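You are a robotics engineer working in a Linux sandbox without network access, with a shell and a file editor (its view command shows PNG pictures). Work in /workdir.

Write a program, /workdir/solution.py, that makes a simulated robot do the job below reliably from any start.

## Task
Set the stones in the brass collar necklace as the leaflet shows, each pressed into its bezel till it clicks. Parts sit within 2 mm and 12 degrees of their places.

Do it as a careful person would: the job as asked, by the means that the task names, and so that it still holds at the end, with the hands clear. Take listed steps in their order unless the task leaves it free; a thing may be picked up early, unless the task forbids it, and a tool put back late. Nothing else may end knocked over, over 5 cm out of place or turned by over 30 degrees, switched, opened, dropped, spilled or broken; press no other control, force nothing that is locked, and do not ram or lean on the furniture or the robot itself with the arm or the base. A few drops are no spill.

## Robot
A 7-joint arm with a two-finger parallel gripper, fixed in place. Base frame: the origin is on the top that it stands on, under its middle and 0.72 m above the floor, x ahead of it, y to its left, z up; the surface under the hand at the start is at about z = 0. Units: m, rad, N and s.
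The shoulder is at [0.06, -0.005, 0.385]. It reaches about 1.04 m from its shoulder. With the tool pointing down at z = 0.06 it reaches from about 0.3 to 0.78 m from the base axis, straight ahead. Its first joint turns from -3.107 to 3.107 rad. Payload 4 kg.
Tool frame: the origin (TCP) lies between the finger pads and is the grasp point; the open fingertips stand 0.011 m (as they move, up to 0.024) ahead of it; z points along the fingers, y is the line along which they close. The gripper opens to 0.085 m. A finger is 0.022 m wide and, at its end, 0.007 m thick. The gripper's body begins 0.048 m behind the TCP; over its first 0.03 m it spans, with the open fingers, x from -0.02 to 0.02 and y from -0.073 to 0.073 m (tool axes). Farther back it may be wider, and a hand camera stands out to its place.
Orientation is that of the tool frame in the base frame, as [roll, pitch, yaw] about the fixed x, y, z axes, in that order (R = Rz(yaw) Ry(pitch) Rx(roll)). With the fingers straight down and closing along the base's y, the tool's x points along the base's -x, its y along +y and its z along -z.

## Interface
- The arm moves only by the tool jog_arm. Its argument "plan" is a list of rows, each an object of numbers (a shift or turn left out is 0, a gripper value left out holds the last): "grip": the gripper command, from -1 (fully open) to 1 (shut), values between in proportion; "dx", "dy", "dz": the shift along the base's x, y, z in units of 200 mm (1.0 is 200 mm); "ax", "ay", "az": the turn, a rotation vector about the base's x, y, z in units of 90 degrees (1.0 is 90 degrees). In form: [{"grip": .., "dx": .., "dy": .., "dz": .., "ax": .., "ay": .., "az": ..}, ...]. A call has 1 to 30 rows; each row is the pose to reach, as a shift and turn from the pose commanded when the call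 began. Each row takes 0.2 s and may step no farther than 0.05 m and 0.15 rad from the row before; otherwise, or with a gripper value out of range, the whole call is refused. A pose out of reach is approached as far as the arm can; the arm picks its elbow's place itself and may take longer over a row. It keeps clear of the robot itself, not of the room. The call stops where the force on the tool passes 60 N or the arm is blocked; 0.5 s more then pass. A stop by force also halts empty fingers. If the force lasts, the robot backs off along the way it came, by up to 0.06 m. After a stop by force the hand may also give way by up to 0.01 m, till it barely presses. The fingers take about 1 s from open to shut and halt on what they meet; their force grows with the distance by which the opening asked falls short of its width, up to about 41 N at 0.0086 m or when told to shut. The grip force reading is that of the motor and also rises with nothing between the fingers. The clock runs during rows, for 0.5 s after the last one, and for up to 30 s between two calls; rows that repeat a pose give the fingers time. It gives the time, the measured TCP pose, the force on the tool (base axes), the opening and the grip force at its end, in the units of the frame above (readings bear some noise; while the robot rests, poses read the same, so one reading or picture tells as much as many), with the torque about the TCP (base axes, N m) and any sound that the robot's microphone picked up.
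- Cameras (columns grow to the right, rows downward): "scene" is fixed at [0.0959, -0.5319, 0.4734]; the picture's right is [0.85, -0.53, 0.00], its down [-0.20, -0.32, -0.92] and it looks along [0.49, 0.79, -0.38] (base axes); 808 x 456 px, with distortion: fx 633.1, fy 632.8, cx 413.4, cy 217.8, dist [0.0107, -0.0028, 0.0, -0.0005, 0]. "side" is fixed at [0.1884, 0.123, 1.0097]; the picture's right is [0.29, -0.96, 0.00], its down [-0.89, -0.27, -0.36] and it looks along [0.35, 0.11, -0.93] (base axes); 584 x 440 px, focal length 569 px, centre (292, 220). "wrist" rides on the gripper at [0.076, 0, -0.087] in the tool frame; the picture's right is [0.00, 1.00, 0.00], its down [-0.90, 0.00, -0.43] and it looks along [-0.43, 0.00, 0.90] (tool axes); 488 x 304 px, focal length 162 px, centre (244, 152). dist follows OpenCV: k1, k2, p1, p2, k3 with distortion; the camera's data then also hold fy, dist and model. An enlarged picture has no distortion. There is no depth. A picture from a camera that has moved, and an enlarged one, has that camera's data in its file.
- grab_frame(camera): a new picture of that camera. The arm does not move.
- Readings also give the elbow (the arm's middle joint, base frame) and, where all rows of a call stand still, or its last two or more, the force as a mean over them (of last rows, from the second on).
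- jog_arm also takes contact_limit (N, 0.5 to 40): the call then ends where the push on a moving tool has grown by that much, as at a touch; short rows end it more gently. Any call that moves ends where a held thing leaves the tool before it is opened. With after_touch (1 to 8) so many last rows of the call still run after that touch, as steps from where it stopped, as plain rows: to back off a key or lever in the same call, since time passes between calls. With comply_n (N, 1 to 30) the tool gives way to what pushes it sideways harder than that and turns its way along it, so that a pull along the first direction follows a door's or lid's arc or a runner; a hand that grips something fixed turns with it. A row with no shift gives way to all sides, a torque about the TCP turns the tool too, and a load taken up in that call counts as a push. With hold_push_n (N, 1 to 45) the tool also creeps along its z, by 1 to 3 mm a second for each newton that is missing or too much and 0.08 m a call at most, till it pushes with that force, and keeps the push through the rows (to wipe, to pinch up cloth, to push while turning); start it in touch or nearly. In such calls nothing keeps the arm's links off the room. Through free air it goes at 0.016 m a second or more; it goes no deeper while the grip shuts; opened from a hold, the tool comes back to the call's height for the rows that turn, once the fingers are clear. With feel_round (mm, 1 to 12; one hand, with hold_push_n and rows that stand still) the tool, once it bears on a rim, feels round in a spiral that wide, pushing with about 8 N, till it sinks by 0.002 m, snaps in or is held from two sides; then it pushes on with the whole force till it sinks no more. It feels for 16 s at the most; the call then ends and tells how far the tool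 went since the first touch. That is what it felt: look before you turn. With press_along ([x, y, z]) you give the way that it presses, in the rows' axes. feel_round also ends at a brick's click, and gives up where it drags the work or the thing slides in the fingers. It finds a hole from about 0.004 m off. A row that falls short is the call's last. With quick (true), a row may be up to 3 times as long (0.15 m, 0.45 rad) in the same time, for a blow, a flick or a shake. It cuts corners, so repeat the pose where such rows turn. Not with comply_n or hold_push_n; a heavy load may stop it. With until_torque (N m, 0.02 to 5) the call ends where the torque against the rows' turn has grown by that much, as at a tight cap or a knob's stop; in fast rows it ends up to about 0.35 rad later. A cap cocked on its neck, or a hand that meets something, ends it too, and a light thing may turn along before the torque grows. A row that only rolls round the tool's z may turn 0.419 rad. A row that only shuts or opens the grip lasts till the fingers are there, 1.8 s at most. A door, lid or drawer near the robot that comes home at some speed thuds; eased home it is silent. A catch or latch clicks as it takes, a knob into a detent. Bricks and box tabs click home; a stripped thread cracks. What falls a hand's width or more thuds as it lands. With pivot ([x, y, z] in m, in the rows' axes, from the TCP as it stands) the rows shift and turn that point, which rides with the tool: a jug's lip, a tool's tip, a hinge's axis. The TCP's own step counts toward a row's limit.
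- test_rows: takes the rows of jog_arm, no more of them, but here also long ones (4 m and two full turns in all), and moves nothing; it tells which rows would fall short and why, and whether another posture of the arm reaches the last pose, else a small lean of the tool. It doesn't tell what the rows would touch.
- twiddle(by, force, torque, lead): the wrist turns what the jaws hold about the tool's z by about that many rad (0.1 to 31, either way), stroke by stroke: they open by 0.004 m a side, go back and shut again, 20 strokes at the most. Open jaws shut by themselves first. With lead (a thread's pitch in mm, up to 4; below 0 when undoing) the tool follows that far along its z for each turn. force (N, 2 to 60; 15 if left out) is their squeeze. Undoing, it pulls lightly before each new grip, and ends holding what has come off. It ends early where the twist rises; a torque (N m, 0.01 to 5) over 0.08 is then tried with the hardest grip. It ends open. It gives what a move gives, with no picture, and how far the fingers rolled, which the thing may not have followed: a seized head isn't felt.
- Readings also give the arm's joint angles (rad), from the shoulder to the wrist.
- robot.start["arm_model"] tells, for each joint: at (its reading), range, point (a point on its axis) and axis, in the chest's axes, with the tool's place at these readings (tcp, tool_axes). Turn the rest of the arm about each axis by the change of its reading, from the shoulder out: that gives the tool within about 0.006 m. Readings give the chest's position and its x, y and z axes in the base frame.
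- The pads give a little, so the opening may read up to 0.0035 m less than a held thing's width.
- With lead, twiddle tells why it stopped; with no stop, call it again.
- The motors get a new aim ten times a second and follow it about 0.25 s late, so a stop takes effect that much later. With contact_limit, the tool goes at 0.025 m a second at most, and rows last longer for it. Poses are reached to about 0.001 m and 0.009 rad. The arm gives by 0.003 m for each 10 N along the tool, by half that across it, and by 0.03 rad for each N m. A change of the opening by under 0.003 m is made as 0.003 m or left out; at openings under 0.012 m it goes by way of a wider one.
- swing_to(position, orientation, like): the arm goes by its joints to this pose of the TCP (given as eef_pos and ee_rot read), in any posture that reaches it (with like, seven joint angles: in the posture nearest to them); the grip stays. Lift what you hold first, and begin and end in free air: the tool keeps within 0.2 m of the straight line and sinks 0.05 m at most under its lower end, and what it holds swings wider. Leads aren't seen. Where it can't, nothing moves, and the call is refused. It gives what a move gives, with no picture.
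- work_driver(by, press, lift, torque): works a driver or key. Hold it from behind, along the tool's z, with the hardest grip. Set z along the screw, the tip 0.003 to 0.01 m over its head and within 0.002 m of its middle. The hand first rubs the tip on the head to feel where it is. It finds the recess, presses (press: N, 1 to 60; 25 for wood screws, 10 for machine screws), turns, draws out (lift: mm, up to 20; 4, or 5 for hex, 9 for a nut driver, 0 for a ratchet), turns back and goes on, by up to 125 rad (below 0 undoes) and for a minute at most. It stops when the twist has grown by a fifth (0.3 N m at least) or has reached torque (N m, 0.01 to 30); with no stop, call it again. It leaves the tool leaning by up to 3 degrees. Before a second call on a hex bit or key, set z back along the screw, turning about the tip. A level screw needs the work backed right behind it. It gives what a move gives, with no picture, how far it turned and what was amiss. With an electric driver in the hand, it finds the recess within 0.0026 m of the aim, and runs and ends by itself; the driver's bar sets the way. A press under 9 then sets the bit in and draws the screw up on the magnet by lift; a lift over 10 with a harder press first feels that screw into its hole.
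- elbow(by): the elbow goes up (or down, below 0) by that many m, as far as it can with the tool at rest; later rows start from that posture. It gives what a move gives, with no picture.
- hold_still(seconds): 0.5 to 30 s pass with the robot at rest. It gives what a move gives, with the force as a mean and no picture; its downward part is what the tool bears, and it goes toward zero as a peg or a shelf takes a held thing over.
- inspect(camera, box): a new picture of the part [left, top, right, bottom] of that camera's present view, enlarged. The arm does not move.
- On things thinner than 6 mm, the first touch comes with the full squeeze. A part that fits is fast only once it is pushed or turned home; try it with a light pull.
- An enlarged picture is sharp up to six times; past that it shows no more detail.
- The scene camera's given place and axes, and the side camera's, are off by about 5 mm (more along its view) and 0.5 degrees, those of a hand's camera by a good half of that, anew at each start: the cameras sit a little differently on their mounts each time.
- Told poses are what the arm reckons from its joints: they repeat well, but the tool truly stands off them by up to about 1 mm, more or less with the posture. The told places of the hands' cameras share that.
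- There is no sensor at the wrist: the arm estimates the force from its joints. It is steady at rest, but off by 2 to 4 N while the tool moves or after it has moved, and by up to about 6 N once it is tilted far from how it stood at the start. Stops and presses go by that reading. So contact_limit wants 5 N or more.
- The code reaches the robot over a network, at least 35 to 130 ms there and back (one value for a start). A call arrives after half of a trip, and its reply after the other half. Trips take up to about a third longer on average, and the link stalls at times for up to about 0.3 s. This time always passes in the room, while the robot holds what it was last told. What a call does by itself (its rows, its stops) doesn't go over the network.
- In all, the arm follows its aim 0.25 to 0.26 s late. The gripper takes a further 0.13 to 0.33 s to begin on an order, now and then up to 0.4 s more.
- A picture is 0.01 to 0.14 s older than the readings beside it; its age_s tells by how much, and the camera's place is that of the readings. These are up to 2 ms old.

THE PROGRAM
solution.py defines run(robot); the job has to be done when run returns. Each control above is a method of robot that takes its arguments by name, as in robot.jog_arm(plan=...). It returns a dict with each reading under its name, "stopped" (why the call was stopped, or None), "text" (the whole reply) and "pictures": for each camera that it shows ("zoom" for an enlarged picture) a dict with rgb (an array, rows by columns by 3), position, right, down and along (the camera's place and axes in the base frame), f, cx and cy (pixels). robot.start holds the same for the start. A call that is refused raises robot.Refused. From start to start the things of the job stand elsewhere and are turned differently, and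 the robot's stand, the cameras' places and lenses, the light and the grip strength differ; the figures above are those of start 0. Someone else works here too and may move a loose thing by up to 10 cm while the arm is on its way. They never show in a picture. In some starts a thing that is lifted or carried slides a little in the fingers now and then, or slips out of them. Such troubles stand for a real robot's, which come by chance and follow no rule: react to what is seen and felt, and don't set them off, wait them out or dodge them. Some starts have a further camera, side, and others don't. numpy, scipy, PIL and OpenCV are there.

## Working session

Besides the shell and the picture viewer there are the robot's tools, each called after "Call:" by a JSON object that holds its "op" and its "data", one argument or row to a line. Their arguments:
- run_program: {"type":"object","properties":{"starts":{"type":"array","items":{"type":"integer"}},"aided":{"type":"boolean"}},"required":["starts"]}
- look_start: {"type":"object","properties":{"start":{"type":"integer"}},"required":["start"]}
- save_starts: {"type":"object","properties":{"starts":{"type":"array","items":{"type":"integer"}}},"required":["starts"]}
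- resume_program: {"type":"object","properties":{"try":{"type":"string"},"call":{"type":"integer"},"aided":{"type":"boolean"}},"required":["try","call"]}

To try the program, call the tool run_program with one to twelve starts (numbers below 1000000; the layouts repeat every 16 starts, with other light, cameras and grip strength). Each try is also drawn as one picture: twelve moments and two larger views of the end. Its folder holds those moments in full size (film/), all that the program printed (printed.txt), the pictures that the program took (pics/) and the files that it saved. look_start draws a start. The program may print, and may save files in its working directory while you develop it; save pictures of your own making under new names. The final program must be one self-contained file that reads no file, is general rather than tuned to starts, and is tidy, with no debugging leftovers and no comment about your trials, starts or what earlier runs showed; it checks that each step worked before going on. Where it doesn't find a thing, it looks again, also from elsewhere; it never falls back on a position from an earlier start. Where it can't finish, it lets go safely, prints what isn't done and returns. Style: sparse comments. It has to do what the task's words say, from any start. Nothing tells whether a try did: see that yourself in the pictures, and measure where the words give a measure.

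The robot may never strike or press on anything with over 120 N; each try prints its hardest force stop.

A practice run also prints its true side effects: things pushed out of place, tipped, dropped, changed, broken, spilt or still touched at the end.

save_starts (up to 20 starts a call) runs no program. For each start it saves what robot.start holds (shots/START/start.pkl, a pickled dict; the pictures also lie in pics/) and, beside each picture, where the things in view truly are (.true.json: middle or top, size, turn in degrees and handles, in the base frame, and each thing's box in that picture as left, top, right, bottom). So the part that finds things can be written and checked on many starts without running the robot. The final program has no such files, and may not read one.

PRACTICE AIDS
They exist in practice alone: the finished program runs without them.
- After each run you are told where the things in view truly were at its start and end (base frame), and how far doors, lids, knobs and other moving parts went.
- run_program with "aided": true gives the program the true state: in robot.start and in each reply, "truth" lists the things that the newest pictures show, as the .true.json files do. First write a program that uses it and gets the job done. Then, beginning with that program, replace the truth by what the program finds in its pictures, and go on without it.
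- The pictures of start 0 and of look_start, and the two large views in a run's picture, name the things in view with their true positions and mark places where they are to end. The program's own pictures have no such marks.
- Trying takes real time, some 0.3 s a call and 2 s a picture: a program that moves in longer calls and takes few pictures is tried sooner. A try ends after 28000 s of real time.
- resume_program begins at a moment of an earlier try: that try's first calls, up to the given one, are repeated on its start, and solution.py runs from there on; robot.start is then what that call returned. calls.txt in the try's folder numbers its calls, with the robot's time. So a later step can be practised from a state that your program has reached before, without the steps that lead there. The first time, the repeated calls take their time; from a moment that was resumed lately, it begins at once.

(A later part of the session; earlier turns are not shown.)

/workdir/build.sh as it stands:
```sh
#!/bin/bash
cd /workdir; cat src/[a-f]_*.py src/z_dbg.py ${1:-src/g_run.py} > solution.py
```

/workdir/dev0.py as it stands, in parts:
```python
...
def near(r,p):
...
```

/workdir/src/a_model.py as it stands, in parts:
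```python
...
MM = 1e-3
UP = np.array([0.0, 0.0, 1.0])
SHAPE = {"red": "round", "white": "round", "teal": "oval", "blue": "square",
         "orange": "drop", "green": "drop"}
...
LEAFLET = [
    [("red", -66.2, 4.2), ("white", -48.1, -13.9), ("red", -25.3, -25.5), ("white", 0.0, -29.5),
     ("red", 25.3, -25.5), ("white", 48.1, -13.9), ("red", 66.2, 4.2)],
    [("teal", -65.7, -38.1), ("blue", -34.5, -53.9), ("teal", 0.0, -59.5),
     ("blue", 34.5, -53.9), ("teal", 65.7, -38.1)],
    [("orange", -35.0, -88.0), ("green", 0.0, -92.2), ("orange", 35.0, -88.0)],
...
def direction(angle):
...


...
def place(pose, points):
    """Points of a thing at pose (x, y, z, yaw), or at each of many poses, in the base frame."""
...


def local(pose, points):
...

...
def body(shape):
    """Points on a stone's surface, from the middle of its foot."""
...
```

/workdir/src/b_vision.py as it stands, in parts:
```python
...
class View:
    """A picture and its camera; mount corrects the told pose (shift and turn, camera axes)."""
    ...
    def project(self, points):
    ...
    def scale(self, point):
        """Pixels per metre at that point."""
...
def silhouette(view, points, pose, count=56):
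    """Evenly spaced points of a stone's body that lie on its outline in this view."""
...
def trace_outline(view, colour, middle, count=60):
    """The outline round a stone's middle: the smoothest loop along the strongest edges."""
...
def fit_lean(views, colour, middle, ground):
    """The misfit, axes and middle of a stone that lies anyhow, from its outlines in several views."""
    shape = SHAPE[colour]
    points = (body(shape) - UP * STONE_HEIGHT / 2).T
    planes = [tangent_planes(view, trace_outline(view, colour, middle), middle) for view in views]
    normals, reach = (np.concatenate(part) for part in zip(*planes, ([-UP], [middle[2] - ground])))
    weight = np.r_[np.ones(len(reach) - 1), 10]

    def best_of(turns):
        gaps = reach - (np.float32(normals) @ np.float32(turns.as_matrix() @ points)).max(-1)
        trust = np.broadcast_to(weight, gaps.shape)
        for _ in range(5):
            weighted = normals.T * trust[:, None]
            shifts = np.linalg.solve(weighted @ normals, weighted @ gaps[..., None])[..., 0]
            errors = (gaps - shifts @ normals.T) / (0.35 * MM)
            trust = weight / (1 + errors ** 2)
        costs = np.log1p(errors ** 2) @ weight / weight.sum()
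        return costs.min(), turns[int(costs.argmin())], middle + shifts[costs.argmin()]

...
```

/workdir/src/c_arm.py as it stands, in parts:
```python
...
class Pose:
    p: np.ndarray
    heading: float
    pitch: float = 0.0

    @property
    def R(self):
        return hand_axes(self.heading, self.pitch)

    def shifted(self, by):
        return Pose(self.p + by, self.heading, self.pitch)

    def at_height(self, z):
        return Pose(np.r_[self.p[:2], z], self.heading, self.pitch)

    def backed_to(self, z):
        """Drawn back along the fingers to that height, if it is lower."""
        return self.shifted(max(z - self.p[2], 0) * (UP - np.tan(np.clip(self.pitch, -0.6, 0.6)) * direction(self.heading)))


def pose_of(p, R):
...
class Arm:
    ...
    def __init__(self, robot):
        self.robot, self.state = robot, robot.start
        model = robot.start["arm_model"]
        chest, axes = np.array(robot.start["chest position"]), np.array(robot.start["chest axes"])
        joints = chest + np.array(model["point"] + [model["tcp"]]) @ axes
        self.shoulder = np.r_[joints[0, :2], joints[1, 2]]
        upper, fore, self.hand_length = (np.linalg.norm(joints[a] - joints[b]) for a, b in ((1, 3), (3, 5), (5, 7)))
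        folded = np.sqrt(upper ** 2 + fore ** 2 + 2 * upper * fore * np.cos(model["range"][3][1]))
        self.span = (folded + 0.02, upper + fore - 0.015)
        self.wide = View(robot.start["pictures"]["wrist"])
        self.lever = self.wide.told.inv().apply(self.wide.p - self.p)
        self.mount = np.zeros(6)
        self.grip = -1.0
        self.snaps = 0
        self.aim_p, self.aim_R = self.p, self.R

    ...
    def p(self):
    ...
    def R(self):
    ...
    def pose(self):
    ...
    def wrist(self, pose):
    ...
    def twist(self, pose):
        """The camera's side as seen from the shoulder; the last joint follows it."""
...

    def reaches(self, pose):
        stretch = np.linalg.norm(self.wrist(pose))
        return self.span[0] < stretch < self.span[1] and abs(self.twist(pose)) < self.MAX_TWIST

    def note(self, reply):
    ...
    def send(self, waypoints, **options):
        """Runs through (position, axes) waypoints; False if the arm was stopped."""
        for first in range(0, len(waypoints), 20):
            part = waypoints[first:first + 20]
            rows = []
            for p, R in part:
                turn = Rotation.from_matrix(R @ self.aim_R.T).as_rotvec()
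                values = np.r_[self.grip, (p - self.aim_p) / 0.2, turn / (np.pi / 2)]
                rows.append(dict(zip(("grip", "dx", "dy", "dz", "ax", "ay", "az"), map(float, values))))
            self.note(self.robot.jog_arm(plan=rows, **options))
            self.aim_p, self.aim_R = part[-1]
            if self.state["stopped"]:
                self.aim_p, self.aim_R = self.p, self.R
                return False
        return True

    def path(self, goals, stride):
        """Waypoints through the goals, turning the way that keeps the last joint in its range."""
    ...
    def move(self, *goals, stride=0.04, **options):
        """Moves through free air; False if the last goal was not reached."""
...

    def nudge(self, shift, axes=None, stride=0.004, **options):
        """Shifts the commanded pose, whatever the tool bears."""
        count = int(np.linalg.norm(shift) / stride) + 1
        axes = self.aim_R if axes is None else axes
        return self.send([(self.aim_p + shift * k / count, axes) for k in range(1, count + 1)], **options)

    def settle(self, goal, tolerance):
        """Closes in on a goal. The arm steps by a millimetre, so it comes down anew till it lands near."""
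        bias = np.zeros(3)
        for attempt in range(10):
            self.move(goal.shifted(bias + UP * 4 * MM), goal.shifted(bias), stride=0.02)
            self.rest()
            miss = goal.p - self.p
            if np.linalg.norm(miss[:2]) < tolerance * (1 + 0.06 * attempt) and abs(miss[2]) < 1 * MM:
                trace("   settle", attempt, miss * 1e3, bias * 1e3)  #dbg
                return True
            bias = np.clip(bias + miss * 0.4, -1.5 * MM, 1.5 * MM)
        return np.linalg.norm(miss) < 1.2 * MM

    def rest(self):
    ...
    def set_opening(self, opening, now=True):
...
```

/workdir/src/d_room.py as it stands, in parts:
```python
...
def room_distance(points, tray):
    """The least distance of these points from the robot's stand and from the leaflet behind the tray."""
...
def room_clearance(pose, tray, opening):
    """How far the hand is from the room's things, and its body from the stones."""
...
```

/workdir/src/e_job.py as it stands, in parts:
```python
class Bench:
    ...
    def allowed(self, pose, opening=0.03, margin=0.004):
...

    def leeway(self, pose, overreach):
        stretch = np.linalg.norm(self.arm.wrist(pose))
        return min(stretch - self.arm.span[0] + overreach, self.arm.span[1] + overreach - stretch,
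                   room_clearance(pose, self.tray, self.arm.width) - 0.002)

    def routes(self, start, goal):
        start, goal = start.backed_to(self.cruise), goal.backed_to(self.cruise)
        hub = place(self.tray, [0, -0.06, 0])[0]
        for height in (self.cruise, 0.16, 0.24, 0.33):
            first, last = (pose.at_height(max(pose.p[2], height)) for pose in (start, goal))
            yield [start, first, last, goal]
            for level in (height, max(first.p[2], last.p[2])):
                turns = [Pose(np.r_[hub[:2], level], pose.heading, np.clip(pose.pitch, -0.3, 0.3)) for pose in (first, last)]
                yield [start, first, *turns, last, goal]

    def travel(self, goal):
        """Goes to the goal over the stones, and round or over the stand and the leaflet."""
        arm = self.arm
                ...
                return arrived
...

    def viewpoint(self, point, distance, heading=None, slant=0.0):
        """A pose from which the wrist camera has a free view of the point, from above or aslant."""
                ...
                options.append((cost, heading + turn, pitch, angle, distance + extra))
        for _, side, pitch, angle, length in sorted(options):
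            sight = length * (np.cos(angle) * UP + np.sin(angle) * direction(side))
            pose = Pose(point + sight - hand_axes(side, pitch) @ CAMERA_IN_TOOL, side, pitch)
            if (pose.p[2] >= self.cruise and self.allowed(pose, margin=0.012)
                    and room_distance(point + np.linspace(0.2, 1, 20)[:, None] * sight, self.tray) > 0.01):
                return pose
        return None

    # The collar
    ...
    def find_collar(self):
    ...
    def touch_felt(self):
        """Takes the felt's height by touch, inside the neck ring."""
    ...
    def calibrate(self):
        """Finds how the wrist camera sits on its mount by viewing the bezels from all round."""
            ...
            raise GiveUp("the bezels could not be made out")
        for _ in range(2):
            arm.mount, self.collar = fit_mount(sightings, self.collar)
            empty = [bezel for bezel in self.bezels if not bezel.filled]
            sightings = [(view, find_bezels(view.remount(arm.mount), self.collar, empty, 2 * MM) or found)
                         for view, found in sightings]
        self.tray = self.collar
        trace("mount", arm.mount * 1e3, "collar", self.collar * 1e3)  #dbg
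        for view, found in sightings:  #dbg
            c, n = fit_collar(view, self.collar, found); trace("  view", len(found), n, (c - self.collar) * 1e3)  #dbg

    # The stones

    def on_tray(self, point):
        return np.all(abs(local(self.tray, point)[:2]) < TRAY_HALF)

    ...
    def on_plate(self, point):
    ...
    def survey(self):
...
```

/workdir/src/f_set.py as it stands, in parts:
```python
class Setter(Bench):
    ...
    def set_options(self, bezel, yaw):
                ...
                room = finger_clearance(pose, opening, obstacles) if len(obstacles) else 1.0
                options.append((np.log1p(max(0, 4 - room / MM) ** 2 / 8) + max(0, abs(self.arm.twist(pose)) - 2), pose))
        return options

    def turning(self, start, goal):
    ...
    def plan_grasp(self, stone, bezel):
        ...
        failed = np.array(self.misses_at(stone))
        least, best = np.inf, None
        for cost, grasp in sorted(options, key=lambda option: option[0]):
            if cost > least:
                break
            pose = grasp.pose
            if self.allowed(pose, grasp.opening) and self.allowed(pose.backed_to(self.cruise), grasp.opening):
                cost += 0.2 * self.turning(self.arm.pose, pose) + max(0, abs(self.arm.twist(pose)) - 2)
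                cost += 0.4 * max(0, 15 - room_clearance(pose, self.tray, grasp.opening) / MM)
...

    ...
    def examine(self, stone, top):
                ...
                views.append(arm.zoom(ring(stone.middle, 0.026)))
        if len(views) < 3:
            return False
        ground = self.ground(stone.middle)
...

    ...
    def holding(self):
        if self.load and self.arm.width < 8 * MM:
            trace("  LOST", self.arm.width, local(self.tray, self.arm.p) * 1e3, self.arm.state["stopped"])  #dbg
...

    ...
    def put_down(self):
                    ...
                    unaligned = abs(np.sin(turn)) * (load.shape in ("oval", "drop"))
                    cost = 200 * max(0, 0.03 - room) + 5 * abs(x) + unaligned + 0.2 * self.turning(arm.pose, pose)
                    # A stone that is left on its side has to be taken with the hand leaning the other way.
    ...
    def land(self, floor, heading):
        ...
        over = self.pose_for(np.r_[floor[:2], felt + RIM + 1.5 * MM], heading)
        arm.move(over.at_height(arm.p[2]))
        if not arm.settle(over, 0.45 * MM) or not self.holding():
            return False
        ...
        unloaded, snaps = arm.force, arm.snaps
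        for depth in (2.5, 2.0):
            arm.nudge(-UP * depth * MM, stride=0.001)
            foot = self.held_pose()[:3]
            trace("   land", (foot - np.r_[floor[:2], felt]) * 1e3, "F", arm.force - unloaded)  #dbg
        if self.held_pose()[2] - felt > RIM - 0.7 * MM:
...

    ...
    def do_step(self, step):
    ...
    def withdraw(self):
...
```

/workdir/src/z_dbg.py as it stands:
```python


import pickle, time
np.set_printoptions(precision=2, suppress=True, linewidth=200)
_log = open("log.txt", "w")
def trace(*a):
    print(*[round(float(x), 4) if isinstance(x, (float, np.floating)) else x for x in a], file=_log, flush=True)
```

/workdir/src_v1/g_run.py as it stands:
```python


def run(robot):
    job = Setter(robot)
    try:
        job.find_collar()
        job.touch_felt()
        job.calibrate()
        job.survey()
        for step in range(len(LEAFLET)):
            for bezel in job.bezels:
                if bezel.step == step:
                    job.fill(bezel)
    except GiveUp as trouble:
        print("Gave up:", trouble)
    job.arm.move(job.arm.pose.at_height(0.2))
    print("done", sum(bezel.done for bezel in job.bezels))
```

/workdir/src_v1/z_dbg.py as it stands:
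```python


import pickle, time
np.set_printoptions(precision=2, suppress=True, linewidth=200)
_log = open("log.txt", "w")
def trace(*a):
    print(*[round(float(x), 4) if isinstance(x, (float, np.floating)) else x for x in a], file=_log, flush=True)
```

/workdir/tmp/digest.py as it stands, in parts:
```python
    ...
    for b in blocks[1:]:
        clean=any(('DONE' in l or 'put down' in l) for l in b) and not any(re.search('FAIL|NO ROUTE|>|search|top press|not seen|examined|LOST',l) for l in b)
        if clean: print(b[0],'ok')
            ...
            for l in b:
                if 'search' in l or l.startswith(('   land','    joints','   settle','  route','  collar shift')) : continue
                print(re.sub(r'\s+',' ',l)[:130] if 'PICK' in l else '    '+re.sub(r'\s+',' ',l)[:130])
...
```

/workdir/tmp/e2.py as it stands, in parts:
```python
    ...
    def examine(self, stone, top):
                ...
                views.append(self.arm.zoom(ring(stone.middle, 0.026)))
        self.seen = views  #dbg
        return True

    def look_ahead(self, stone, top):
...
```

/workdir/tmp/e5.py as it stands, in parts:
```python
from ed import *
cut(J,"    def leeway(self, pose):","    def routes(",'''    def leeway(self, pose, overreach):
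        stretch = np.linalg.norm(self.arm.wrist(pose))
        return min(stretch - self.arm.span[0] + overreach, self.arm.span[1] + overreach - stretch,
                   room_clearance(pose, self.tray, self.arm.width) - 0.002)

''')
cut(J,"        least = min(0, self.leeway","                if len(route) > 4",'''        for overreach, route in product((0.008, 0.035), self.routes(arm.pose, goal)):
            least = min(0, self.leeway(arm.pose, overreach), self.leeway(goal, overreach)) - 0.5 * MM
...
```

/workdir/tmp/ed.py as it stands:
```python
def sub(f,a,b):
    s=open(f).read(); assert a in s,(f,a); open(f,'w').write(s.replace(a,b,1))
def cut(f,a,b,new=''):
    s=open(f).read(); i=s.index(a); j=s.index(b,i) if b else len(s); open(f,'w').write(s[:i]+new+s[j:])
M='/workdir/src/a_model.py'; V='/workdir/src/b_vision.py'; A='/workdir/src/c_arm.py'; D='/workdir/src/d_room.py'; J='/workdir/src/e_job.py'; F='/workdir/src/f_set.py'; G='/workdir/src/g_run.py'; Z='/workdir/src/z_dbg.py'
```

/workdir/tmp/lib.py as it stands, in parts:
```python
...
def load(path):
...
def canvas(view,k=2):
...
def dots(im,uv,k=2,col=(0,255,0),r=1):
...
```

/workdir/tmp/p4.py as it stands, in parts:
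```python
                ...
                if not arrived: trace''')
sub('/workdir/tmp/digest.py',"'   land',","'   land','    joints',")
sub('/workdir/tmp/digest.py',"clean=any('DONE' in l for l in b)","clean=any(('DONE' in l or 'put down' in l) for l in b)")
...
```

```bash
cd /workdir; cat > src/x6.py <<'EOF'


def run(robot):
    arm = Arm(robot)
    def show(tag):
        w = arm.wrist(arm.pose)
        print(tag, round(arm.state["clock"], 1), np.array(arm.state["joint angles"]), "twist", round(arm.twist(arm.pose), 2), "off", round(np.cross(w, np.array(arm.state["elbow"]) - arm.shoulder)[2] / np.linalg.norm(w[:2]), 3), arm.p * 1e3, arm.state["stopped"], [l[:150] for l in arm.state["text"].splitlines() if l.split(":")[0] not in robot.start and not l.startswith("joints allow")])
    def elbow(by=0.3):
        arm.note(robot.elbow(by=by)); show("elbow")
    show("start"); print(arm.span, arm.hand_length)
    elbow(); elbow()
    P = np.array([0.45, -0.1, 0.2])
    arm.move(Pose(P, 0)); show("P")
    arm.move(Pose(P, 2.2)); show("turn"); elbow()
    arm.move(Pose(P, -2.2)); show("turn"); elbow()
    arm.move(Pose(P, 0)); elbow()
    arm.move(Pose(P, -0.22, 1.0)); show("through")
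    arm.move(Pose(P, 1.3, 0.9)); show("round")
    arm.move(Pose(P, 1.3, 0)); show("back"); elbow()
    arm.move(Pose(P, 1.3).at_height(0.38)); show("up")
    for pitch in (0.0, 0.5, 0.9):
        goal = Pose(np.array([0.5, -0.1, 0.38]), -0.22, pitch)
        try:
            arm.note(robot.swing_to(position=goal.p.tolist(), orientation=Rotation.from_matrix(goal.R).as_euler("xyz").tolist(), like=[-0.22, 0.5, 0, 1.5, 0, 1.0, 0]))
            arm.aim_p, arm.aim_R = goal.p, goal.R
            show("swung"); break
        except robot.Refused as e:
            print("refused", pitch, e)
    arm.move(Pose(P, 0)); show("P")
EOF
./build.sh src/x6.py
```

```text
(no output)
```

Call:
{"op": "run_program", "data": {
  "starts": [2]
}}

```text
start 2: the program crashed; ended at 33 s after 13 calls; force stops 0; side effects: none; picture: runs/024_start2/film.png
truly, at the start (base frame, m): red round stone middle [0.581, 0.38, 0.034], turned -135.0 degrees; white round stone middle [0.418, 0.132, 0.034], turned -135.0 degrees; red round stone middle [0.337, 0.136, 0.034], turned -135.0 degrees; white round stone middle [0.704, 0.334, 0.034], turned -135.0 degrees; red round stone middle [0.662, 0.376, 0.034], turned -135.0 degrees; white round stone middle [0.658, 0.457, 0.034], turned -135.0 degrees; red round stone middle [0.421, 0.051, 0.034], turned -135.0 degrees; teal oval stone middle [0.298, 0.097, 0.034], turned -135.0 degrees; blue square stone middle [0.379, 0.093, 0.034], turned -135.0 degrees; teal oval stone middle [0.62, 0.418, 0.034], turned -135.0 degrees; blue square stone middle [0.743, 0.372, 0.034], turned -135.0 degrees; teal oval stone middle [0.701, 0.415, 0.034], turned -135.0 degrees; orange drop stone middle [0.376, 0.175, 0.034], turned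 -135.0 degrees; green drop stone middle [0.623, 0.337, 0.034], turned -135.0 degrees; orange drop stone middle [0.34, 0.054, 0.034], turned -135.0 degrees; brass collar middle [0.551, 0.204, 0.027], turned -135.0 degrees
truly, at the end (base frame, m): red round stone middle [0.581, 0.38, 0.034], turned -135.0 degrees; white round stone middle [0.418, 0.132, 0.034], turned -135.0 degrees; red round stone middle [0.337, 0.136, 0.034], turned -135.0 degrees; white round stone middle [0.704, 0.334, 0.034], turned -135.0 degrees; red round stone middle [0.662, 0.376, 0.034], turned -135.0 degrees; white round stone middle [0.658, 0.457, 0.034], turned -135.0 degrees; red round stone middle [0.421, 0.051, 0.034], turned -135.0 degrees; teal oval stone middle [0.298, 0.097, 0.034], turned -135.0 degrees; blue square stone middle [0.379, 0.093, 0.034], turned -135.0 degrees; teal oval stone middle [0.62, 0.418, 0.034], turned -135.0 degrees; blue square stone middle [0.743, 0.372, 0.034], turned -135.0 degrees; teal oval stone middle [0.701, 0.415, 0.034], turned -135.0 degrees; orange drop stone middle [0.376, 0.175, 0.034], turned -135.0 degrees; green drop stone middle [0.623, 0.337, 0.034], turned -135.0 degrees; orange drop stone middle [0.34, 0.054, 0.034], turned -135.0 degrees; collar necklace leaflet middle [0.752, 0.018, 0.133], turned -135.0 degrees
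start 0.0 [-0.35  0.33 -0.85  1.76  0.26  1.18  2.57] twist 2.85 off -0.085 [422.  109.9 356.4] None []
(np.float64(0.2632812060727602), np.float64(0.7202418161711025)) 0.3095002746363996
elbow 1.2 [-0.23  0.28 -0.66  1.76  0.19  1.16  2.65] twist 2.85 off -0.063 [422.  110.  356.4] None ['out of reach, approached as far as the arm can: row 1']
elbow 2.9 [ 0.15  0.23 -0.18  1.77  0.04  1.15  2.8 ] twist 2.85 off -0.02 [421.9 109.9 356.4] None ['out of reach, approached as far as the arm can: row 1']
P 9.3 [ 0.12  0.54  0.53  1.97 -0.4   0.74  0.64] twist 0.25 off 0.075 [ 449.4 -100.   200.1] None []
turn 13.6 [-0.33  0.51 -0.1   1.95  0.08  0.69  2.37] twist 2.45 off -0.021 [ 449.7 -100.   199.9] None []
elbow 14.5 [-0.33  0.51 -0.1   1.95  0.08  0.69  2.37] twist 2.45 off -0.021 [449.7 -99.7 200. ] None ['out of reach, approached as far as the arm can: row 1']
turn 22.8 [ 0.47  0.73  1.1   1.98 -0.82  0.96 -1.14] twist -1.95 off 0.182 [ 449.6 -100.1  199.8] None []
elbow 24.8 [ 0.08  0.53  0.46  1.97 -0.34  0.72 -1.61] twist -1.95 off 0.064 [ 449.6 -100.   199.8] None ['out of reach, approached as far as the arm can: row 1']
elbow 29.9 [-0.35  0.51 -0.14  1.95  0.11  0.69  0.15] twist 0.25 off -0.026 [ 449.9 -100.3  200.4] None ['out of reach, approached as far as the arm can: row 1']
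through 32.6 [-0.87  0.56 -0.7   2.53 -0.46 -0.51  0.72] twist 0.22 off -0.117 [ 449.9 -100.1  200.3] None ['out of reach, approached as far as the arm can: row 6 (row 6: joint 4 at its end (1 is at the shoulder); short by 0.0 m and 0.052 rad)']
Traceback (most recent call last):
  File "solution.py", line 1595, in run
    arm.move(Pose(P, 1.3, 0.9)); show("round")
    ~~~~~~~~^^^^^^^^^^^^^^^^^^^
  File "solution.py", line 654, in move
    if not self.send(self.path(goals, stride), **options):
           ~~~~~~~~~^^^^^^^^^^^^^^^^^^^^^^^^^^^^^^^^^^^^^
  File "solution.py", line 624, in send
    self.note(self.robot.jog_arm(plan=rows, **options))
              ~~~~~~~~~~~~~~~~~~^^^^^^^^^^^^^^^^^^^^^^
Refused: row 1 steps farther than a row can; nothing moved
```

```bash
cd /workdir/tmp; cat > p5.py <<'EOF'
from ed import *
sub(A,'''            if self.state["stopped"]:
''','''            if self.state["stopped"] or "out of reach" in self.state["text"]:
''')
sub(A,'False if the arm was stopped."""','False if the arm was stopped or fell short."""')
EOF
python3 p5.py; cd ..; sed -i 's/P = np.array(\[0.45, -0.1, 0.2\])/P = np.array([0.56, -0.1, 0.12])/; /2.2)); show("turn")/d' src/x6.py; ./build.sh src/x6.py
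```

```text
(no output)
```

Call:
{"op": "run_program", "data": {
  "starts": [3]
}}

```text
start 3: the program ran to its end; ended at 32 s after 13 calls; force stops 0; side effects: none; picture: runs/025_start3/film.png
truly, at the start (base frame, m): red round stone middle [0.142, 0.529, 0.034], turned -90.0 degrees; white round stone middle [0.202, 0.239, 0.034], turned -90.0 degrees; red round stone middle [0.142, 0.184, 0.034], turned -90.0 degrees; white round stone middle [0.262, 0.584, 0.034], turned -90.0 degrees; red round stone middle [0.202, 0.584, 0.034], turned -90.0 degrees; white round stone middle [0.142, 0.639, 0.034], turned -90.0 degrees; red round stone middle [0.262, 0.184, 0.034], turned -90.0 degrees; teal oval stone middle [0.142, 0.129, 0.034], turned -90.0 degrees; blue square stone middle [0.202, 0.184, 0.034], turned -90.0 degrees; teal oval stone middle [0.142, 0.584, 0.034], turned -90.0 degrees; blue square stone middle [0.262, 0.639, 0.034], turned -90.0 degrees; teal oval stone middle [0.202, 0.639, 0.034], turned -90.0 degrees; orange drop stone middle [0.142, 0.239, 0.034], turned -90.0 degrees; green drop stone middle [0.202, 0.529, 0.034], turned -90.0 degrees; orange drop stone middle [0.202, 0.129, 0.034], turned -90.0 degrees; collar necklace leaflet middle [0.522, 0.384, 0.133], turned -90.0 degrees
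truly, at the end (base frame, m): red round stone middle [0.142, 0.529, 0.034], turned -90.0 degrees; white round stone middle [0.202, 0.239, 0.034], turned -90.0 degrees; red round stone middle [0.142, 0.184, 0.034], turned -90.0 degrees; white round stone middle [0.262, 0.584, 0.034], turned -90.0 degrees; red round stone middle [0.202, 0.584, 0.034], turned -90.0 degrees; white round stone middle [0.142, 0.639, 0.034], turned -90.0 degrees; red round stone middle [0.262, 0.184, 0.034], turned -90.0 degrees; teal oval stone middle [0.142, 0.129, 0.034], turned -90.0 degrees; blue square stone middle [0.202, 0.184, 0.034], turned -90.0 degrees; teal oval stone middle [0.142, 0.584, 0.034], turned -90.0 degrees; blue square stone middle [0.262, 0.639, 0.034], turned -90.0 degrees; teal oval stone middle [0.202, 0.639, 0.034], turned -90.0 degrees; orange drop stone middle [0.142, 0.239, 0.034], turned -90.0 degrees; green drop stone middle [0.202, 0.529, 0.034], turned -90.0 degrees; orange drop stone middle [0.202, 0.129, 0.034], turned -90.0 degrees
start 0.0 [ 0.69  0.53 -0.19  1.42  0.1   1.2   2.25] twist 2.34 off -0.03 [407.1 360.5 327.1] None []
(np.float64(0.2632344004510553), np.float64(0.7201773936545556)) 0.30950093699388515
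elbow 0.9 [ 0.69  0.53 -0.19  1.42  0.1   1.2   2.25] twist 2.34 off -0.03 [407.2 360.4 327.1] None ['out of reach, approached as far as the arm can: row 1']
elbow 1.8 [ 0.69  0.53 -0.19  1.42  0.1   1.2   2.25] twist 2.34 off -0.03 [407.2 360.4 327.1] None ['out of reach, approached as far as the arm can: row 1']
P 8.3 [ 0.14  0.86  0.55  1.69 -0.61  0.74  0.71] twist 0.21 off 0.101 [556.4 -97.9 119.7] None []
elbow 10.5 [-0.01  0.82  0.3   1.68 -0.34  0.67  0.48] twist 0.2 off 0.054 [556.1 -98.2 119.9] None ['out of reach, approached as far as the arm can: row 1']
through 13.4 [-0.53  1.1  -0.39  2.4  -0.08 -1.26  0.36] twist -0.0 off -0.125 [ 568.1 -104.4  120.5] None []
round 17.4 [-1.23  1.71 -1.5   1.43  0.82  1.14  1.33] twist 1.95 off -0.238 [559.7 -99.3 120.1] None []
back 19.8 [-0.78  1.19 -1.15  1.6   1.17  1.17  0.64] twist 1.49 off -0.221 [559.5 -98.9 120.3] None []
elbow 23.0 [-0.24  0.82 -0.07  1.63  0.08  0.69  1.43] twist 1.49 off -0.02 [558.9 -99.8 120.2] None ['out of reach, approached as far as the arm can: row 1']
up 25.1 [-0.25  0.5  -0.09  1.28  0.04  1.36  1.46] twist 1.49 off -0.017 [559.4 -99.7 380.3] None []
swung 30.1 [-0.2   0.36  0.03  1.5  -0.01  1.28  0.02] twist 0.01 off -0.002 [ 500.2 -100.2  379.7] None []
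P 32.2 [-0.24  0.81 -0.05  1.67  0.05  0.63  0.17] twist 0.21 off -0.016 [ 557.1 -100.8  119.9] None []
```

```bash
cd /workdir/tmp; cat > p6.py <<'EOF'
from ed import *
sub(A,'''        upper, fore, self.hand_length = (np.linalg.norm(joints[a] - joints[b]) for a, b in ((1, 3), (3, 5), (5, 7)))
''','''        upper, fore, self.hand_length = (np.linalg.norm(joints[a] - joints[b]) for a, b in ((1, 3), (3, 5), (5, 7)))
        self.links = upper, fore
''')
sub(A,'''    def reaches(self''','''    def bend(self, pose):
        """How far the wrist is bent down from the forearm, with the elbow up. Near nought it may flip over."""
        wrist = self.wrist(pose)
        (upper, fore), stretch = self.links, np.linalg.norm(wrist)
        slope = np.arcsin(wrist[2] / stretch) - np.arccos(np.clip((stretch ** 2 + fore ** 2 - upper ** 2) / (2 * stretch * fore), -1, 1))
        under = np.sin(slope) * direction(np.arctan2(wrist[1], wrist[0])) - np.cos(slope) * UP
        return np.arcsin(np.clip(pose.R[:, 2] @ under, -1, 1))

    def strain(self, pose):
        """A cost for poses that bring the wrist near its limits."""
        return max(0, abs(self.twist(pose)) - 2) + 5 * max(0, 0.2 - self.bend(pose))

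    def flipped(self):
        return abs(self.state["joint angles"][4]) > 1.8 and self.bend(self.pose) > 0.1

    def raise_elbow(self, tolerance):
        """The elbow drifts sideways as the hand turns."""
        wrist = self.wrist(self.pose)
        if abs(np.cross(wrist, self.state["elbow"] - self.shoulder)[2]) > tolerance * np.linalg.norm(wrist[:2]):
            self.note(self.robot.elbow(by=0.4))
            trace("    elbow", np.array(self.state["joint angles"]), (self.p - self.aim_p) * 1e3)  #dbg

    def unwind(self):
        """From high up, swings the joints into their plainest posture."""
        bearing = np.arctan2(*self.wrist(self.pose)[1::-1])
        for pitch in (0.0, 0.5, 0.9):
            goal = Pose(np.r_[self.shoulder[:2], 0.38] + direction(bearing) * (0.45 + 0.2 * pitch), bearing, pitch)
            angles = Rotation.from_matrix(goal.R).as_euler("xyz")
            try:
                self.note(self.robot.swing_to(position=goal.p.tolist(), orientation=angles.tolist(),
                                              like=[float(bearing), 0.4, 0, 1.5, 0, 1.2 - pitch, 0]))
            except self.robot.Refused:
                trace("    swing refused", pitch)  #dbg
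                continue
            self.aim_p, self.aim_R = self.p, self.R
            trace("    UNWOUND", np.array(self.state["joint angles"]))  #dbg
            return

    def reaches(self''')
cut(A,'        if not self.send(self.path(goals, stride), **options):','    def nudge','''        for _ in range(2):
            if not self.send(self.path(goals, stride), **options):
                return False
            if np.linalg.norm(self.p - self.aim_p) > 2 * MM:
                self.rest()
            if np.linalg.norm(self.p - self.aim_p) < 2 * MM:
                return True
            trace("    missed by", (self.p - self.aim_p) * 1e3, self.force)  #dbg
            self.aim_p, self.aim_R, goals = self.p, self.R, goals[-1:]
            if np.linalg.norm(self.force) > 10:
                break
        return np.linalg.norm(self.p - goals[-1].p) < 4 * MM

''')
sub(A,'''        """Closes in on a goal. The arm steps by a millimetre, so it comes down anew till it lands near."""''','''        """Brings a held stone to a goal. The arm steps by a millimetre, so it comes down anew till it lands near."""''')
sub(A,'''            self.move(goal.shifted(bias + UP * 4 * MM), goal.shifted(bias), stride=0.02)
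            self.rest()
''','''            if self.empty or not self.move(goal.shifted(bias + UP * 4 * MM), goal.shifted(bias), stride=0.005):
                return False
            self.rest()
''')
sub(A,'''    @property
    def force(self):''','''    @property
    def empty(self):
        return self.width < 8 * MM

    @property
    def force(self):''')
sub(F,'if self.load and self.arm.width < 8 * MM:','if self.load and self.arm.empty:')
sub(F,'''        arm.move(over.at_height(arm.p[2]))
        if not arm.settle(over, 0.45 * MM) or not self.holding():''','''        if not (arm.move(over.at_height(arm.p[2])) and arm.settle(over, 0.45 * MM) and self.holding()):''')
sub(F,'''        for depth in (2.5, 2.0):
            arm.nudge(-UP * depth * MM, stride=0.001)
''','''        for depth in (2.5, 2.0):
            if not arm.nudge(-UP * depth * MM, stride=0.001) or not self.holding():
                return False
''')
sub(F,'/ 8) + max(0, abs(self.arm.twist(pose)) - 2), pose))','/ 8) + self.arm.strain(pose), pose))')
sub(F,'self.turning(self.arm.pose, pose) + max(0, abs(self.arm.twist(pose)) - 2)','self.turning(self.arm.pose, pose) + self.arm.strain(pose)')
sub(F,'+ unaligned + 0.2 * self.turning(arm.pose, pose)','+ unaligned + 0.2 * self.turning(arm.pose, pose) + arm.strain(pose)')
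cut(J,'    def leeway(','    def routes(','''    def leeway(self, pose):
        """How far a pose is from the arm's least and greatest stretch, from the room, and from a straight wrist."""
        stretch = np.linalg.norm(self.arm.wrist(pose))
        return np.array([min(stretch - self.arm.span[0], self.arm.span[1] - stretch),
                         room_clearance(pose, self.tray, self.arm.width) - 0.002, (self.arm.bend(pose) - 0.15) / 10])

''')
cut(J,'    def travel(','    def viewpoint(','''    def follow_route(self, goal):
        arm = self.arm
        least = np.minimum(self.leeway(arm.pose), self.leeway(goal))
        allowances = np.array([(0.008, 0, 0), (0.008, 0, 1), (0.035, 0, 1)])
        for allowance, route in product(allowances, self.routes(arm.pose, goal)):
            limit = np.minimum(least, -allowance) - (0.5 * MM, 0.5 * MM, 0.005)
            if all(np.all(self.leeway(pose_of(p, R)) > limit) for p, R in arm.path(route, 0.015)):
                if len(route) > 4 or route[1].p[2] > max(self.cruise, arm.p[2]) + 1e-3 or allowance[2]: trace("  route", len(route), route[1].p[2], allowance)  #dbg
                arrived = arm.move(*route, goal, stride=0.025 if self.load else 0.04)
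                trace("    joints", np.array(arm.state["joint angles"]), "twist", arm.twist(goal), "pitch", goal.pitch, "bend", arm.bend(goal), "r", np.linalg.norm(arm.wrist(goal)[:2]), "elbow off", np.cross(arm.wrist(goal), np.array(arm.state["elbow"]) - arm.shoulder)[2] / np.linalg.norm(arm.wrist(goal)[:2]))  #dbg
                if not arrived: trace("  TRAVEL FAILED", str(arm.state["stopped"])[:60], arm.p, goal.p, goal.pitch, arm.state["joint angles"])  #dbg
                return arrived
        trace("  NO ROUTE", arm.pose, goal)  #dbg
        return False

    def straighten(self):
        """Undoes a flipped wrist or a wound-up posture, high over the table."""
        arm = self.arm
        arm.raise_elbow(0.04)
        start = arm.pose
        bearing = np.arctan2(*arm.wrist(start)[1::-1])
        last_joint = arm.state["joint angles"][-1]
        eased = start.heading + np.clip(last_joint, -2.2, 2.2) - last_joint
        for heading in (eased, start.heading):
            self.follow_route(Pose(np.r_[arm.shoulder[:2], 0.38] + direction(bearing) * 0.42, heading))
            if arm.p[2] > 0.3:
                return arm.unwind()

    def travel(self, goal):
        """Goes to the goal over the stones, and round or over the stand and the leaflet."""
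        arm = self.arm
        arm.raise_elbow(0.12)
        if arm.flipped() and not self.load:
            self.straighten()
        if self.follow_route(goal):
            return True
        if arm.state["stopped"]:
            return False
        arm.raise_elbow(0.04)
        if self.follow_route(goal):
            return True
        self.straighten()
        return self.follow_route(goal)

''')
sub(J,'''            if (pose.p[2] >= self.cruise and self.allowed(pose, margin=0.012)
                    and room_distance(point + np.linspace(0.2, 1, 20)[:, None] * sight, self.tray) > 0.01):
                return pose
        return None''','''            if (pose.p[2] >= self.cruise and self.allowed(pose, margin=0.012)
                    and room_distance(point + np.linspace(0.2, 1, 20)[:, None] * sight, self.tray) > 0.01):
                if cost + self.arm.strain(pose) < least:
                    least, best = cost + self.arm.strain(pose), pose
        return best''')
sub(J,'''        for _, side, pitch, angle, length in sorted(options):
''','''        least, best = np.inf, None
        for cost, side, pitch, angle, length in sorted(options):
            if cost > least:
                break
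''')
sub('/workdir/tmp/digest.py',"'   land',","'   land','    elbow',")
sub('/workdir/tmp/digest.py',"examined|LOST'","examined|LOST|UNWOUND|missed'")
EOF
python3 p6.py; cd ..; ./build.sh; python3 -c "import solution"; rm -f log.txt; cd tmp; python3 feas.py | head -30
```

```text
2 [0.55 0.2 ] -135 15 [0.06 0.   0.38] [0.26 0.72]
     white [704. 334.] r 0.726 (104, -0.15, 'yaw', 90, array([ 8.03,  0.  , 25.45]), np.float64(37.2)) (0.1, np.float64(0.094)) 0.2
     white [658. 457.] r 0.753 (40, 0.15, 'yaw', 150, array([-8.03,  0.  , 25.45]), np.float64(37.2)) (0.1, np.float64(0.094)) 0.2
     teal [298.  97.] r 0.257 (129, 0.3, 'yaw', 90, array([-9.51,  0.  , 25.47]), np.float64(34.9)) (0.1, np.float64(0.094)) 0.19
     blue [743. 372.] r 0.778 (19, 0.3, 'yaw', -180, array([-9.51,  0.  , 25.47]), np.float64(34.9)) (0.1, np.float64(0.094)) 0.19
     teal [701. 415.] r 0.764 (107, -0.45, 'yaw', 75, array([10.49,  0.  , 25.28]), np.float64(31.6)) (0.1, np.float64(0.094)) 0.18
3 [0.25 0.38] -90 15 [ 0.06 -0.    0.38] [0.26 0.72]
     red [142. 184.] r 0.202 (145, 0.6, 'yaw', 90, array([-10.97,   0.  ,  25.08]), np.float64(7.9)) (0.3, np.float64(0.082)) 0.21
     teal [142. 129.] r 0.153 (-26, -0.6, 'yaw', -90, array([10.97,  0.  , 25.08]), np.float64(7.9)) (0.3, np.float64(0.162)) 0.23
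     blue [202. 184.] r 0.233 (142, 0.3, 'yaw', 90, array([-9.51,  0.  , 25.47]), np.float64(34.9)) (0.1, np.float64(0.094)) 0.3
     orange [142. 239.] r 0.253 (145, 0.95, 'yaw', 90, array([-11.34,   0.  ,  24.73]), np.float64(7.9)) (0.1, np.float64(0.094)) 0.33
     orange [202. 129.] r 0.192 (-25, -0.45, 'yaw', -90, array([10.49,  0.  , 25.28]), np.float64(31.6)) (0.1, np.float64(0.134)) 0.29
5 [0.44 0.17] -135 15 [0.06 0.   0.38] [0.26 0.72]
     red [231. 100.] r 0.198 (10, -0.3, 'yaw', -180, array([ 9.51,  0.  , 25.47]), np.float64(34.9)) (0.3, np.float64(0.082)) 0.33
     red [315.  15.] r 0.256 (43, -0.3, 'yaw', 165, array([ 9.51,  0.  , 25.47]), np.float64(34.9)) (0.3, np.float64(0.082)) 0.36
     teal [192.  61.] r 0.146 (-31, -0.6, 'yaw', -90, array([10.97,  0.  , 25.08]), np.float64(27.4)) (-0.6, np.float64(0.14)) 0.28
     blue [273.  58.] r 0.221 (21, -0.3, 'yaw', -180, array([ 9.51,  0.  , 25.47]), np.float64(34.9)) (0.3, np.float64(0.082)) 0.3
     orange [269. 139.] r 0.251 (126, 0.45, 'yaw', 90, array([-10.49,   0.  ,  25.28]), np.float64(31.6)) (0.3, np.float64(0.082)) 0.28
     orange [234.  19.] r 0.175 (-29, -0.45, 'yaw', -90, array([10.49,  0.  , 25.28]), np.float64(31.6)) (0.3, np.float64(0.162)) 0.28
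6 [0.48 0.06] -135 15 [ 0.06 -0.    0.38] [0.26 0.72]
     red [266.  -6.] r 0.206 (12, -0.3, 'yaw', -150, array([ 9.51,  0.  , 25.47]), np.float64(34.9)) (0.3, np.float64(0.082)) 0.32
     teal [227. -45.] r 0.173 (-17, -0.45, 'yaw', -90, array([10.49,  0.  , 25.28]), np.float64(31.6)) (0.3, np.float64(0.162)) 0.28
     blue [308. -48.] r 0.253 (42, -0.3, 'yaw', -180, array([ 9.51,  0.  , 25.47]), np.float64(34.9)) (0.3, np.float64(0.082)) 0.3
     orange [305.  33.] r 0.247 (140, 0.3, 'yaw', 90, array([-9.51,  0.  , 25.47]), np.float64(34.9)) (0.1, np.float64(0.094)) 0.28
     orange [269. -87.] r 0.226 (-16, -0.3, 'yaw', -90, array([ 9.51,  0.  , 25.47]), np.float64(34.9)) (0.3, np.float64(0.082)) 0.28
```

```bash
cd /workdir/tmp; grep -E "^mount|^felt" ../runs/023_start2/log.txt; python3 pics.py ../runs/023_start2 396 475 | cut -c1-900; cat > ex.py <<'EOF'
# ex.py run colour x y(local mm) pic1 pic2 ...: draws the traced outlines and the fit
exec(open('/workdir/tmp/lib.py').read())
def setting(run):
    L=open(run+'/log.txt').read()
    m=re.search(r'mount \[(.*?)\] collar \[(.*?)\]',L)
    return np.array(m[1].split(),float)/1e3,np.array(m[2].split(),float)/1e3
def tile(v,m,sets,size=300,span=0.04):
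    k=size/(v.scale(m)*span); im=canvas(v,k)
    for uv,col in sets: dots(im,uv,k,col,1)
    c=(v.project(m)*k).astype(int); h=size//2
    return cv2.copyMakeBorder(im,h,h,h,h,0)[c[1]:c[1]+size,c[0]:c[0]+size]
def show(run,colour,xy,pics,ground):
    mount,collar=setting(run)
    views=[View(load(f'{run}/pics/{p}_zoom.png'),mount) for p in pics]
    m=place(collar,[xy[0]/1e3,xy[1]/1e3,ground+0.006])[0]
    c,R,mid=fit_lean(views,colour,m,collar[2]+ground-0.0005)
    print(c,np.degrees(np.arccos(min(1,R[2,2]))),local(collar,mid)*1e3)
    pts=(body(SHAPE[colour])-UP*0.006)@R.T
    return np.hstack([tile(v,m,[(trace_outline(v,colour,m),(0,255,0)),(v.project(silhouette(v,pts,np.r_[mid,0])+mid),(255,255,0))]) for v in views])
if __name__=='__main__':
    r='/workdir/runs/023_start2'
    cv2.imwrite('g.png',np.vstack([show(r,'red',(65.3,5.1),p,0.0024) for p in eval(sys.argv[1])]))
EOF
```

```text
felt 0.0239 [-1.9, -1.0, 10.4]
mount [-1.01  1.35 -3.07 -1.93 -1.77 -2.59] collar [ 550.32  204.41   23.9  3926.02]
142 142 [('352', '396.9', '394_zoom.png'), ('355', '401.6', '397_zoom.png'), ('358', '406.9', '401_zoom.png'), ('361', '412.2', '404_zoom.png'), ('364', '417.4', '407_zoom.png'), ('367', '421.0', '410_zoom.png'), ('370', '424.2', '413_zoom.png'), ('373', '429.5', '417_zoom.png'), ('376', '434.8', '420_zoom.png'), ('379', '441.2', '423_zoom.png'), ('387', '450.6', '431_zoom.png'), ('390', '453.3', '435_zoom.png'), ('393', '457.5', '438_zoom.png'), ('396', '462.8', '441_zoom.png'), ('399', '468.1', '444_zoom.png'), ('402', '472.1', '447_zoom.png'), ('405', '474.6', '450_zoom.png')]
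```

```bash
cd /workdir/tmp; python3 ex.py "[(394,397,401,404),(410,413,417,420),(435,438,441,444)]"
```

```text
   leans [(16, 1.5), (31, 1.51), (57, 1.57), (90, 1.41), (114, 1.61), (179, 1.42), (179, 1.42)]
1.4121296931692966 90.0 [63.25  6.43  8.75]
   leans [(18, 1.4), (18, 1.4), (60, 1.54), (90, 1.43), (123, 1.6), (177, 1.37), (177, 1.37)]
1.366785898498601 177.30482197405107 [64.61  5.95  7.62]
   leans [(16, 1.65), (16, 1.65), (64, 1.94), (90, 1.63), (90, 1.65), (177, 1.75), (177, 1.75)]
1.6265174435109573 90.0 [65.09  5.86  8.65]
```

View /workdir/tmp/g.png

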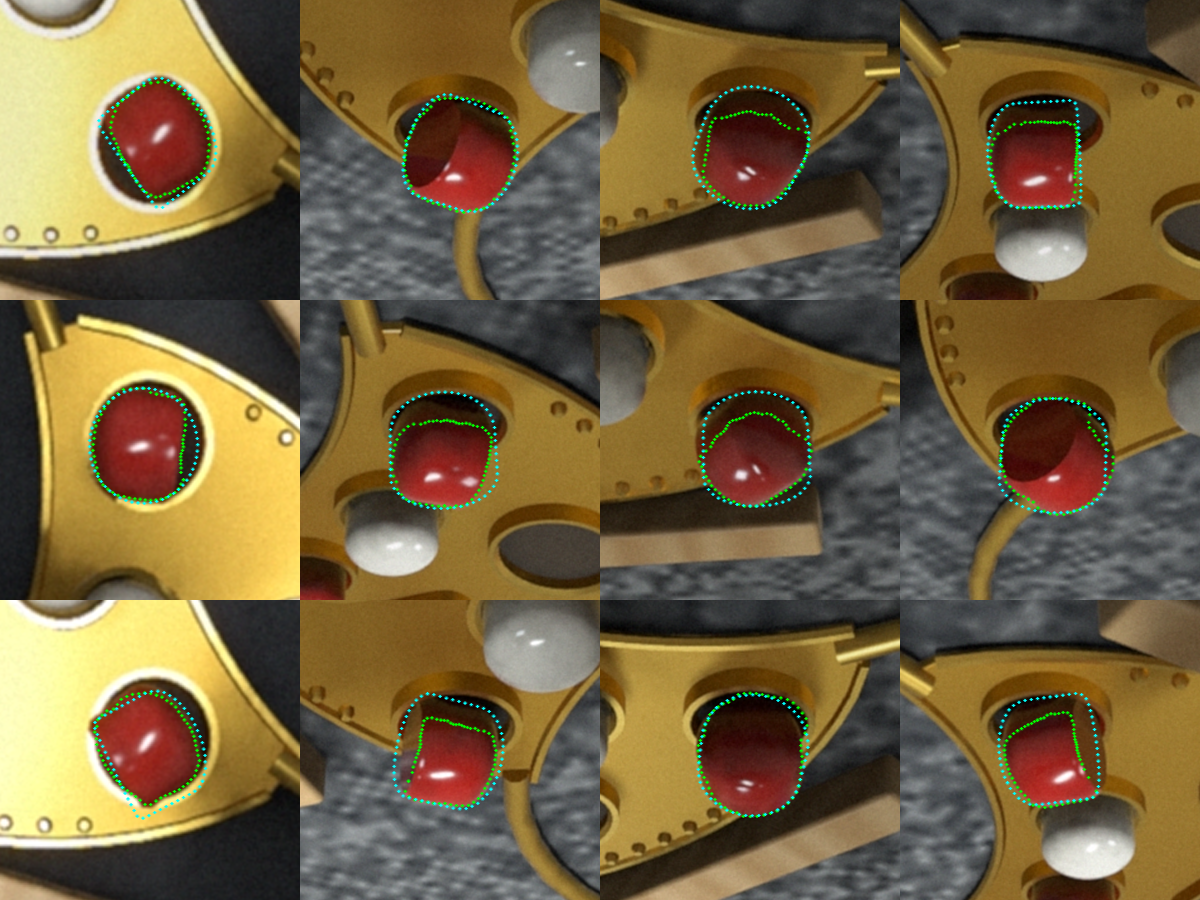

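```bash
cd /workdir; cat > src/x7.py <<'EOF'


class Clumsy(Setter):
    rng = None
    dropped = set()
    data = []
    chance = 1.0

    def truth(self, colour, p):
        T = self.arm.robot.grab_frame(camera="wrist").get("truth")
        T = T["things"] if isinstance(T, dict) else T
        T = [t for t in T or [] if t["name"].startswith(colour)]
        return min(T, key=lambda t: np.linalg.norm(np.array(t["centre"])[:2] - p[:2]), default=None)

    def examine(self, stone, top):
        middle, ground = stone.middle, self.ground(stone.middle)
        ok = super().examine(stone, top)
        t = self.truth(stone.colour, middle)
        if t:
            trace("  TRUE tilt", t["tilt"], "z", np.array(t["foot_top_z"]) * 1e3 - self.felt * 1e3, "off", (stone.pose[:2] - t["centre"][:2]) * 1e3, "plate", self.on_plate(middle))
            self.data.append((stone.colour, [v.picture for v in self.seen], self.arm.mount, middle, ground, t, self.felt, self.on_plate(middle)))
            pickle.dump(self.data, open("leans.pkl", "wb"))
        return ok

    def insert(self, bezel):
        arm, rng = self.arm, self.rng
        if bezel not in self.dropped and rng.random() < self.chance:
            self.dropped.add(bezel)
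            goal = bezel.pose(self.collar)[:3]
            for _ in range(50):
                k = min(1, rng.uniform(0.1, 1.3))
                p = arm.p + k * (goal - arm.p) + np.r_[rng.normal(0, 0.003, 2), 0]
                pose = Pose(np.r_[p[:2], self.cruise - (0.008 if k == 1 else 0)], arm.pose.heading + rng.uniform(-0.5, 0.5), rng.uniform(-0.6, 0.6))
                if self.allowed(pose, margin=0.015) and arm.bend(pose) > 0.15 and self.travel(pose):
                    way = (goal - arm.p) * [1, 1, 0]
                    way = way / (np.linalg.norm(way) + 1e-9) * rng.uniform(0, 0.06) * (k < 0.9)
                    if not self.allowed(pose.shifted(way)): way *= 0
                    arm.set_opening(0.03, now=False)
                    arm.send([(arm.aim_p + way * f, arm.aim_R) for f in (0.0, 0.25, 0.5, 0.75, 1)])
                    arm.set_opening(0.0)
                    trace("  INJECTED DROP at", local(self.tray, pose.p) * 1e3, pose.pitch)
                    self.holding()
                    return
        super().insert(bezel)


def run(robot):
    job = Clumsy(robot)
    job.rng = np.random.default_rng(int(abs(robot.start["eef_pos"][0]) * 1e5))
    try:
        job.find_collar(); job.touch_felt(); job.calibrate(); job.survey()
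        for step in range(len(LEAFLET)):
            try:
                job.do_step(step)
            except GiveUp as trouble:
                print("Stopped:", trouble)
                job.bezels = [b for b in job.bezels if b.filled or b.step > step]
    except GiveUp as trouble:
        print("Stopped:", trouble)
    job.withdraw()
    print(sum(bezel.done for bezel in job.bezels), "done")
EOF
cd tmp; cat > p7.py <<'EOF'
from ed import *
sub(F,'''        if len(views) < 3:
''','''        self.seen = views  #dbg
        if len(views) < 3:
''')
sub(V,'''            errors = (gaps - shifts @ normals.T) / (0.35 * MM)
            trust = weight / (1 + errors ** 2)
''','''            errors = (gaps - shifts @ normals.T) / (0.35 * MM)
            sure = np.where((errors < 0) & under, 0.15, 1)
            trust = weight * sure / (1 + errors ** 2)
''')
sub(V,'costs = np.log1p(errors ** 2) @ weight','costs = (sure * np.log1p(errors ** 2)) @ weight')
sub(V,'''    weight = np.r_[np.ones(len(reach) - 1), 10]
''','''    weight = np.r_[np.ones(len(reach) - 1), 10]
    # A stone's underside mirrors what it lies on, so the outline may fall short there.
    under = (normals[:, 2] < -0.2) & (weight == 1)
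''')
EOF
python3 p7.py;  python3 ex.py "[(394,397,401,404),(410,413,417,420),(435,438,441,444)]"; cd ..; ./build.sh src/x7.py
```

```text
   leans [(13, 0.83), (12, 0.83), (90, 1.02), (90, 0.81), (90, 1.07), (178, 0.8), (179, 0.8)]
0.8010814790359173 178.56760551217332 [64.07  5.76  7.55]
   leans [(14, 0.7), (15, 0.68), (90, 0.92), (90, 0.76), (133, 1.06), (177, 0.71), (178, 0.71)]
0.6816899638978888 14.893965079617045 [64.09  5.9   9.5 ]
   leans [(15, 0.94), (14, 0.94), (89, 1.3), (90, 0.95), (90, 0.98), (177, 1.04), (177, 1.04)]
0.9407659426106397 14.46837523105601 [65.75  4.61  9.48]
```

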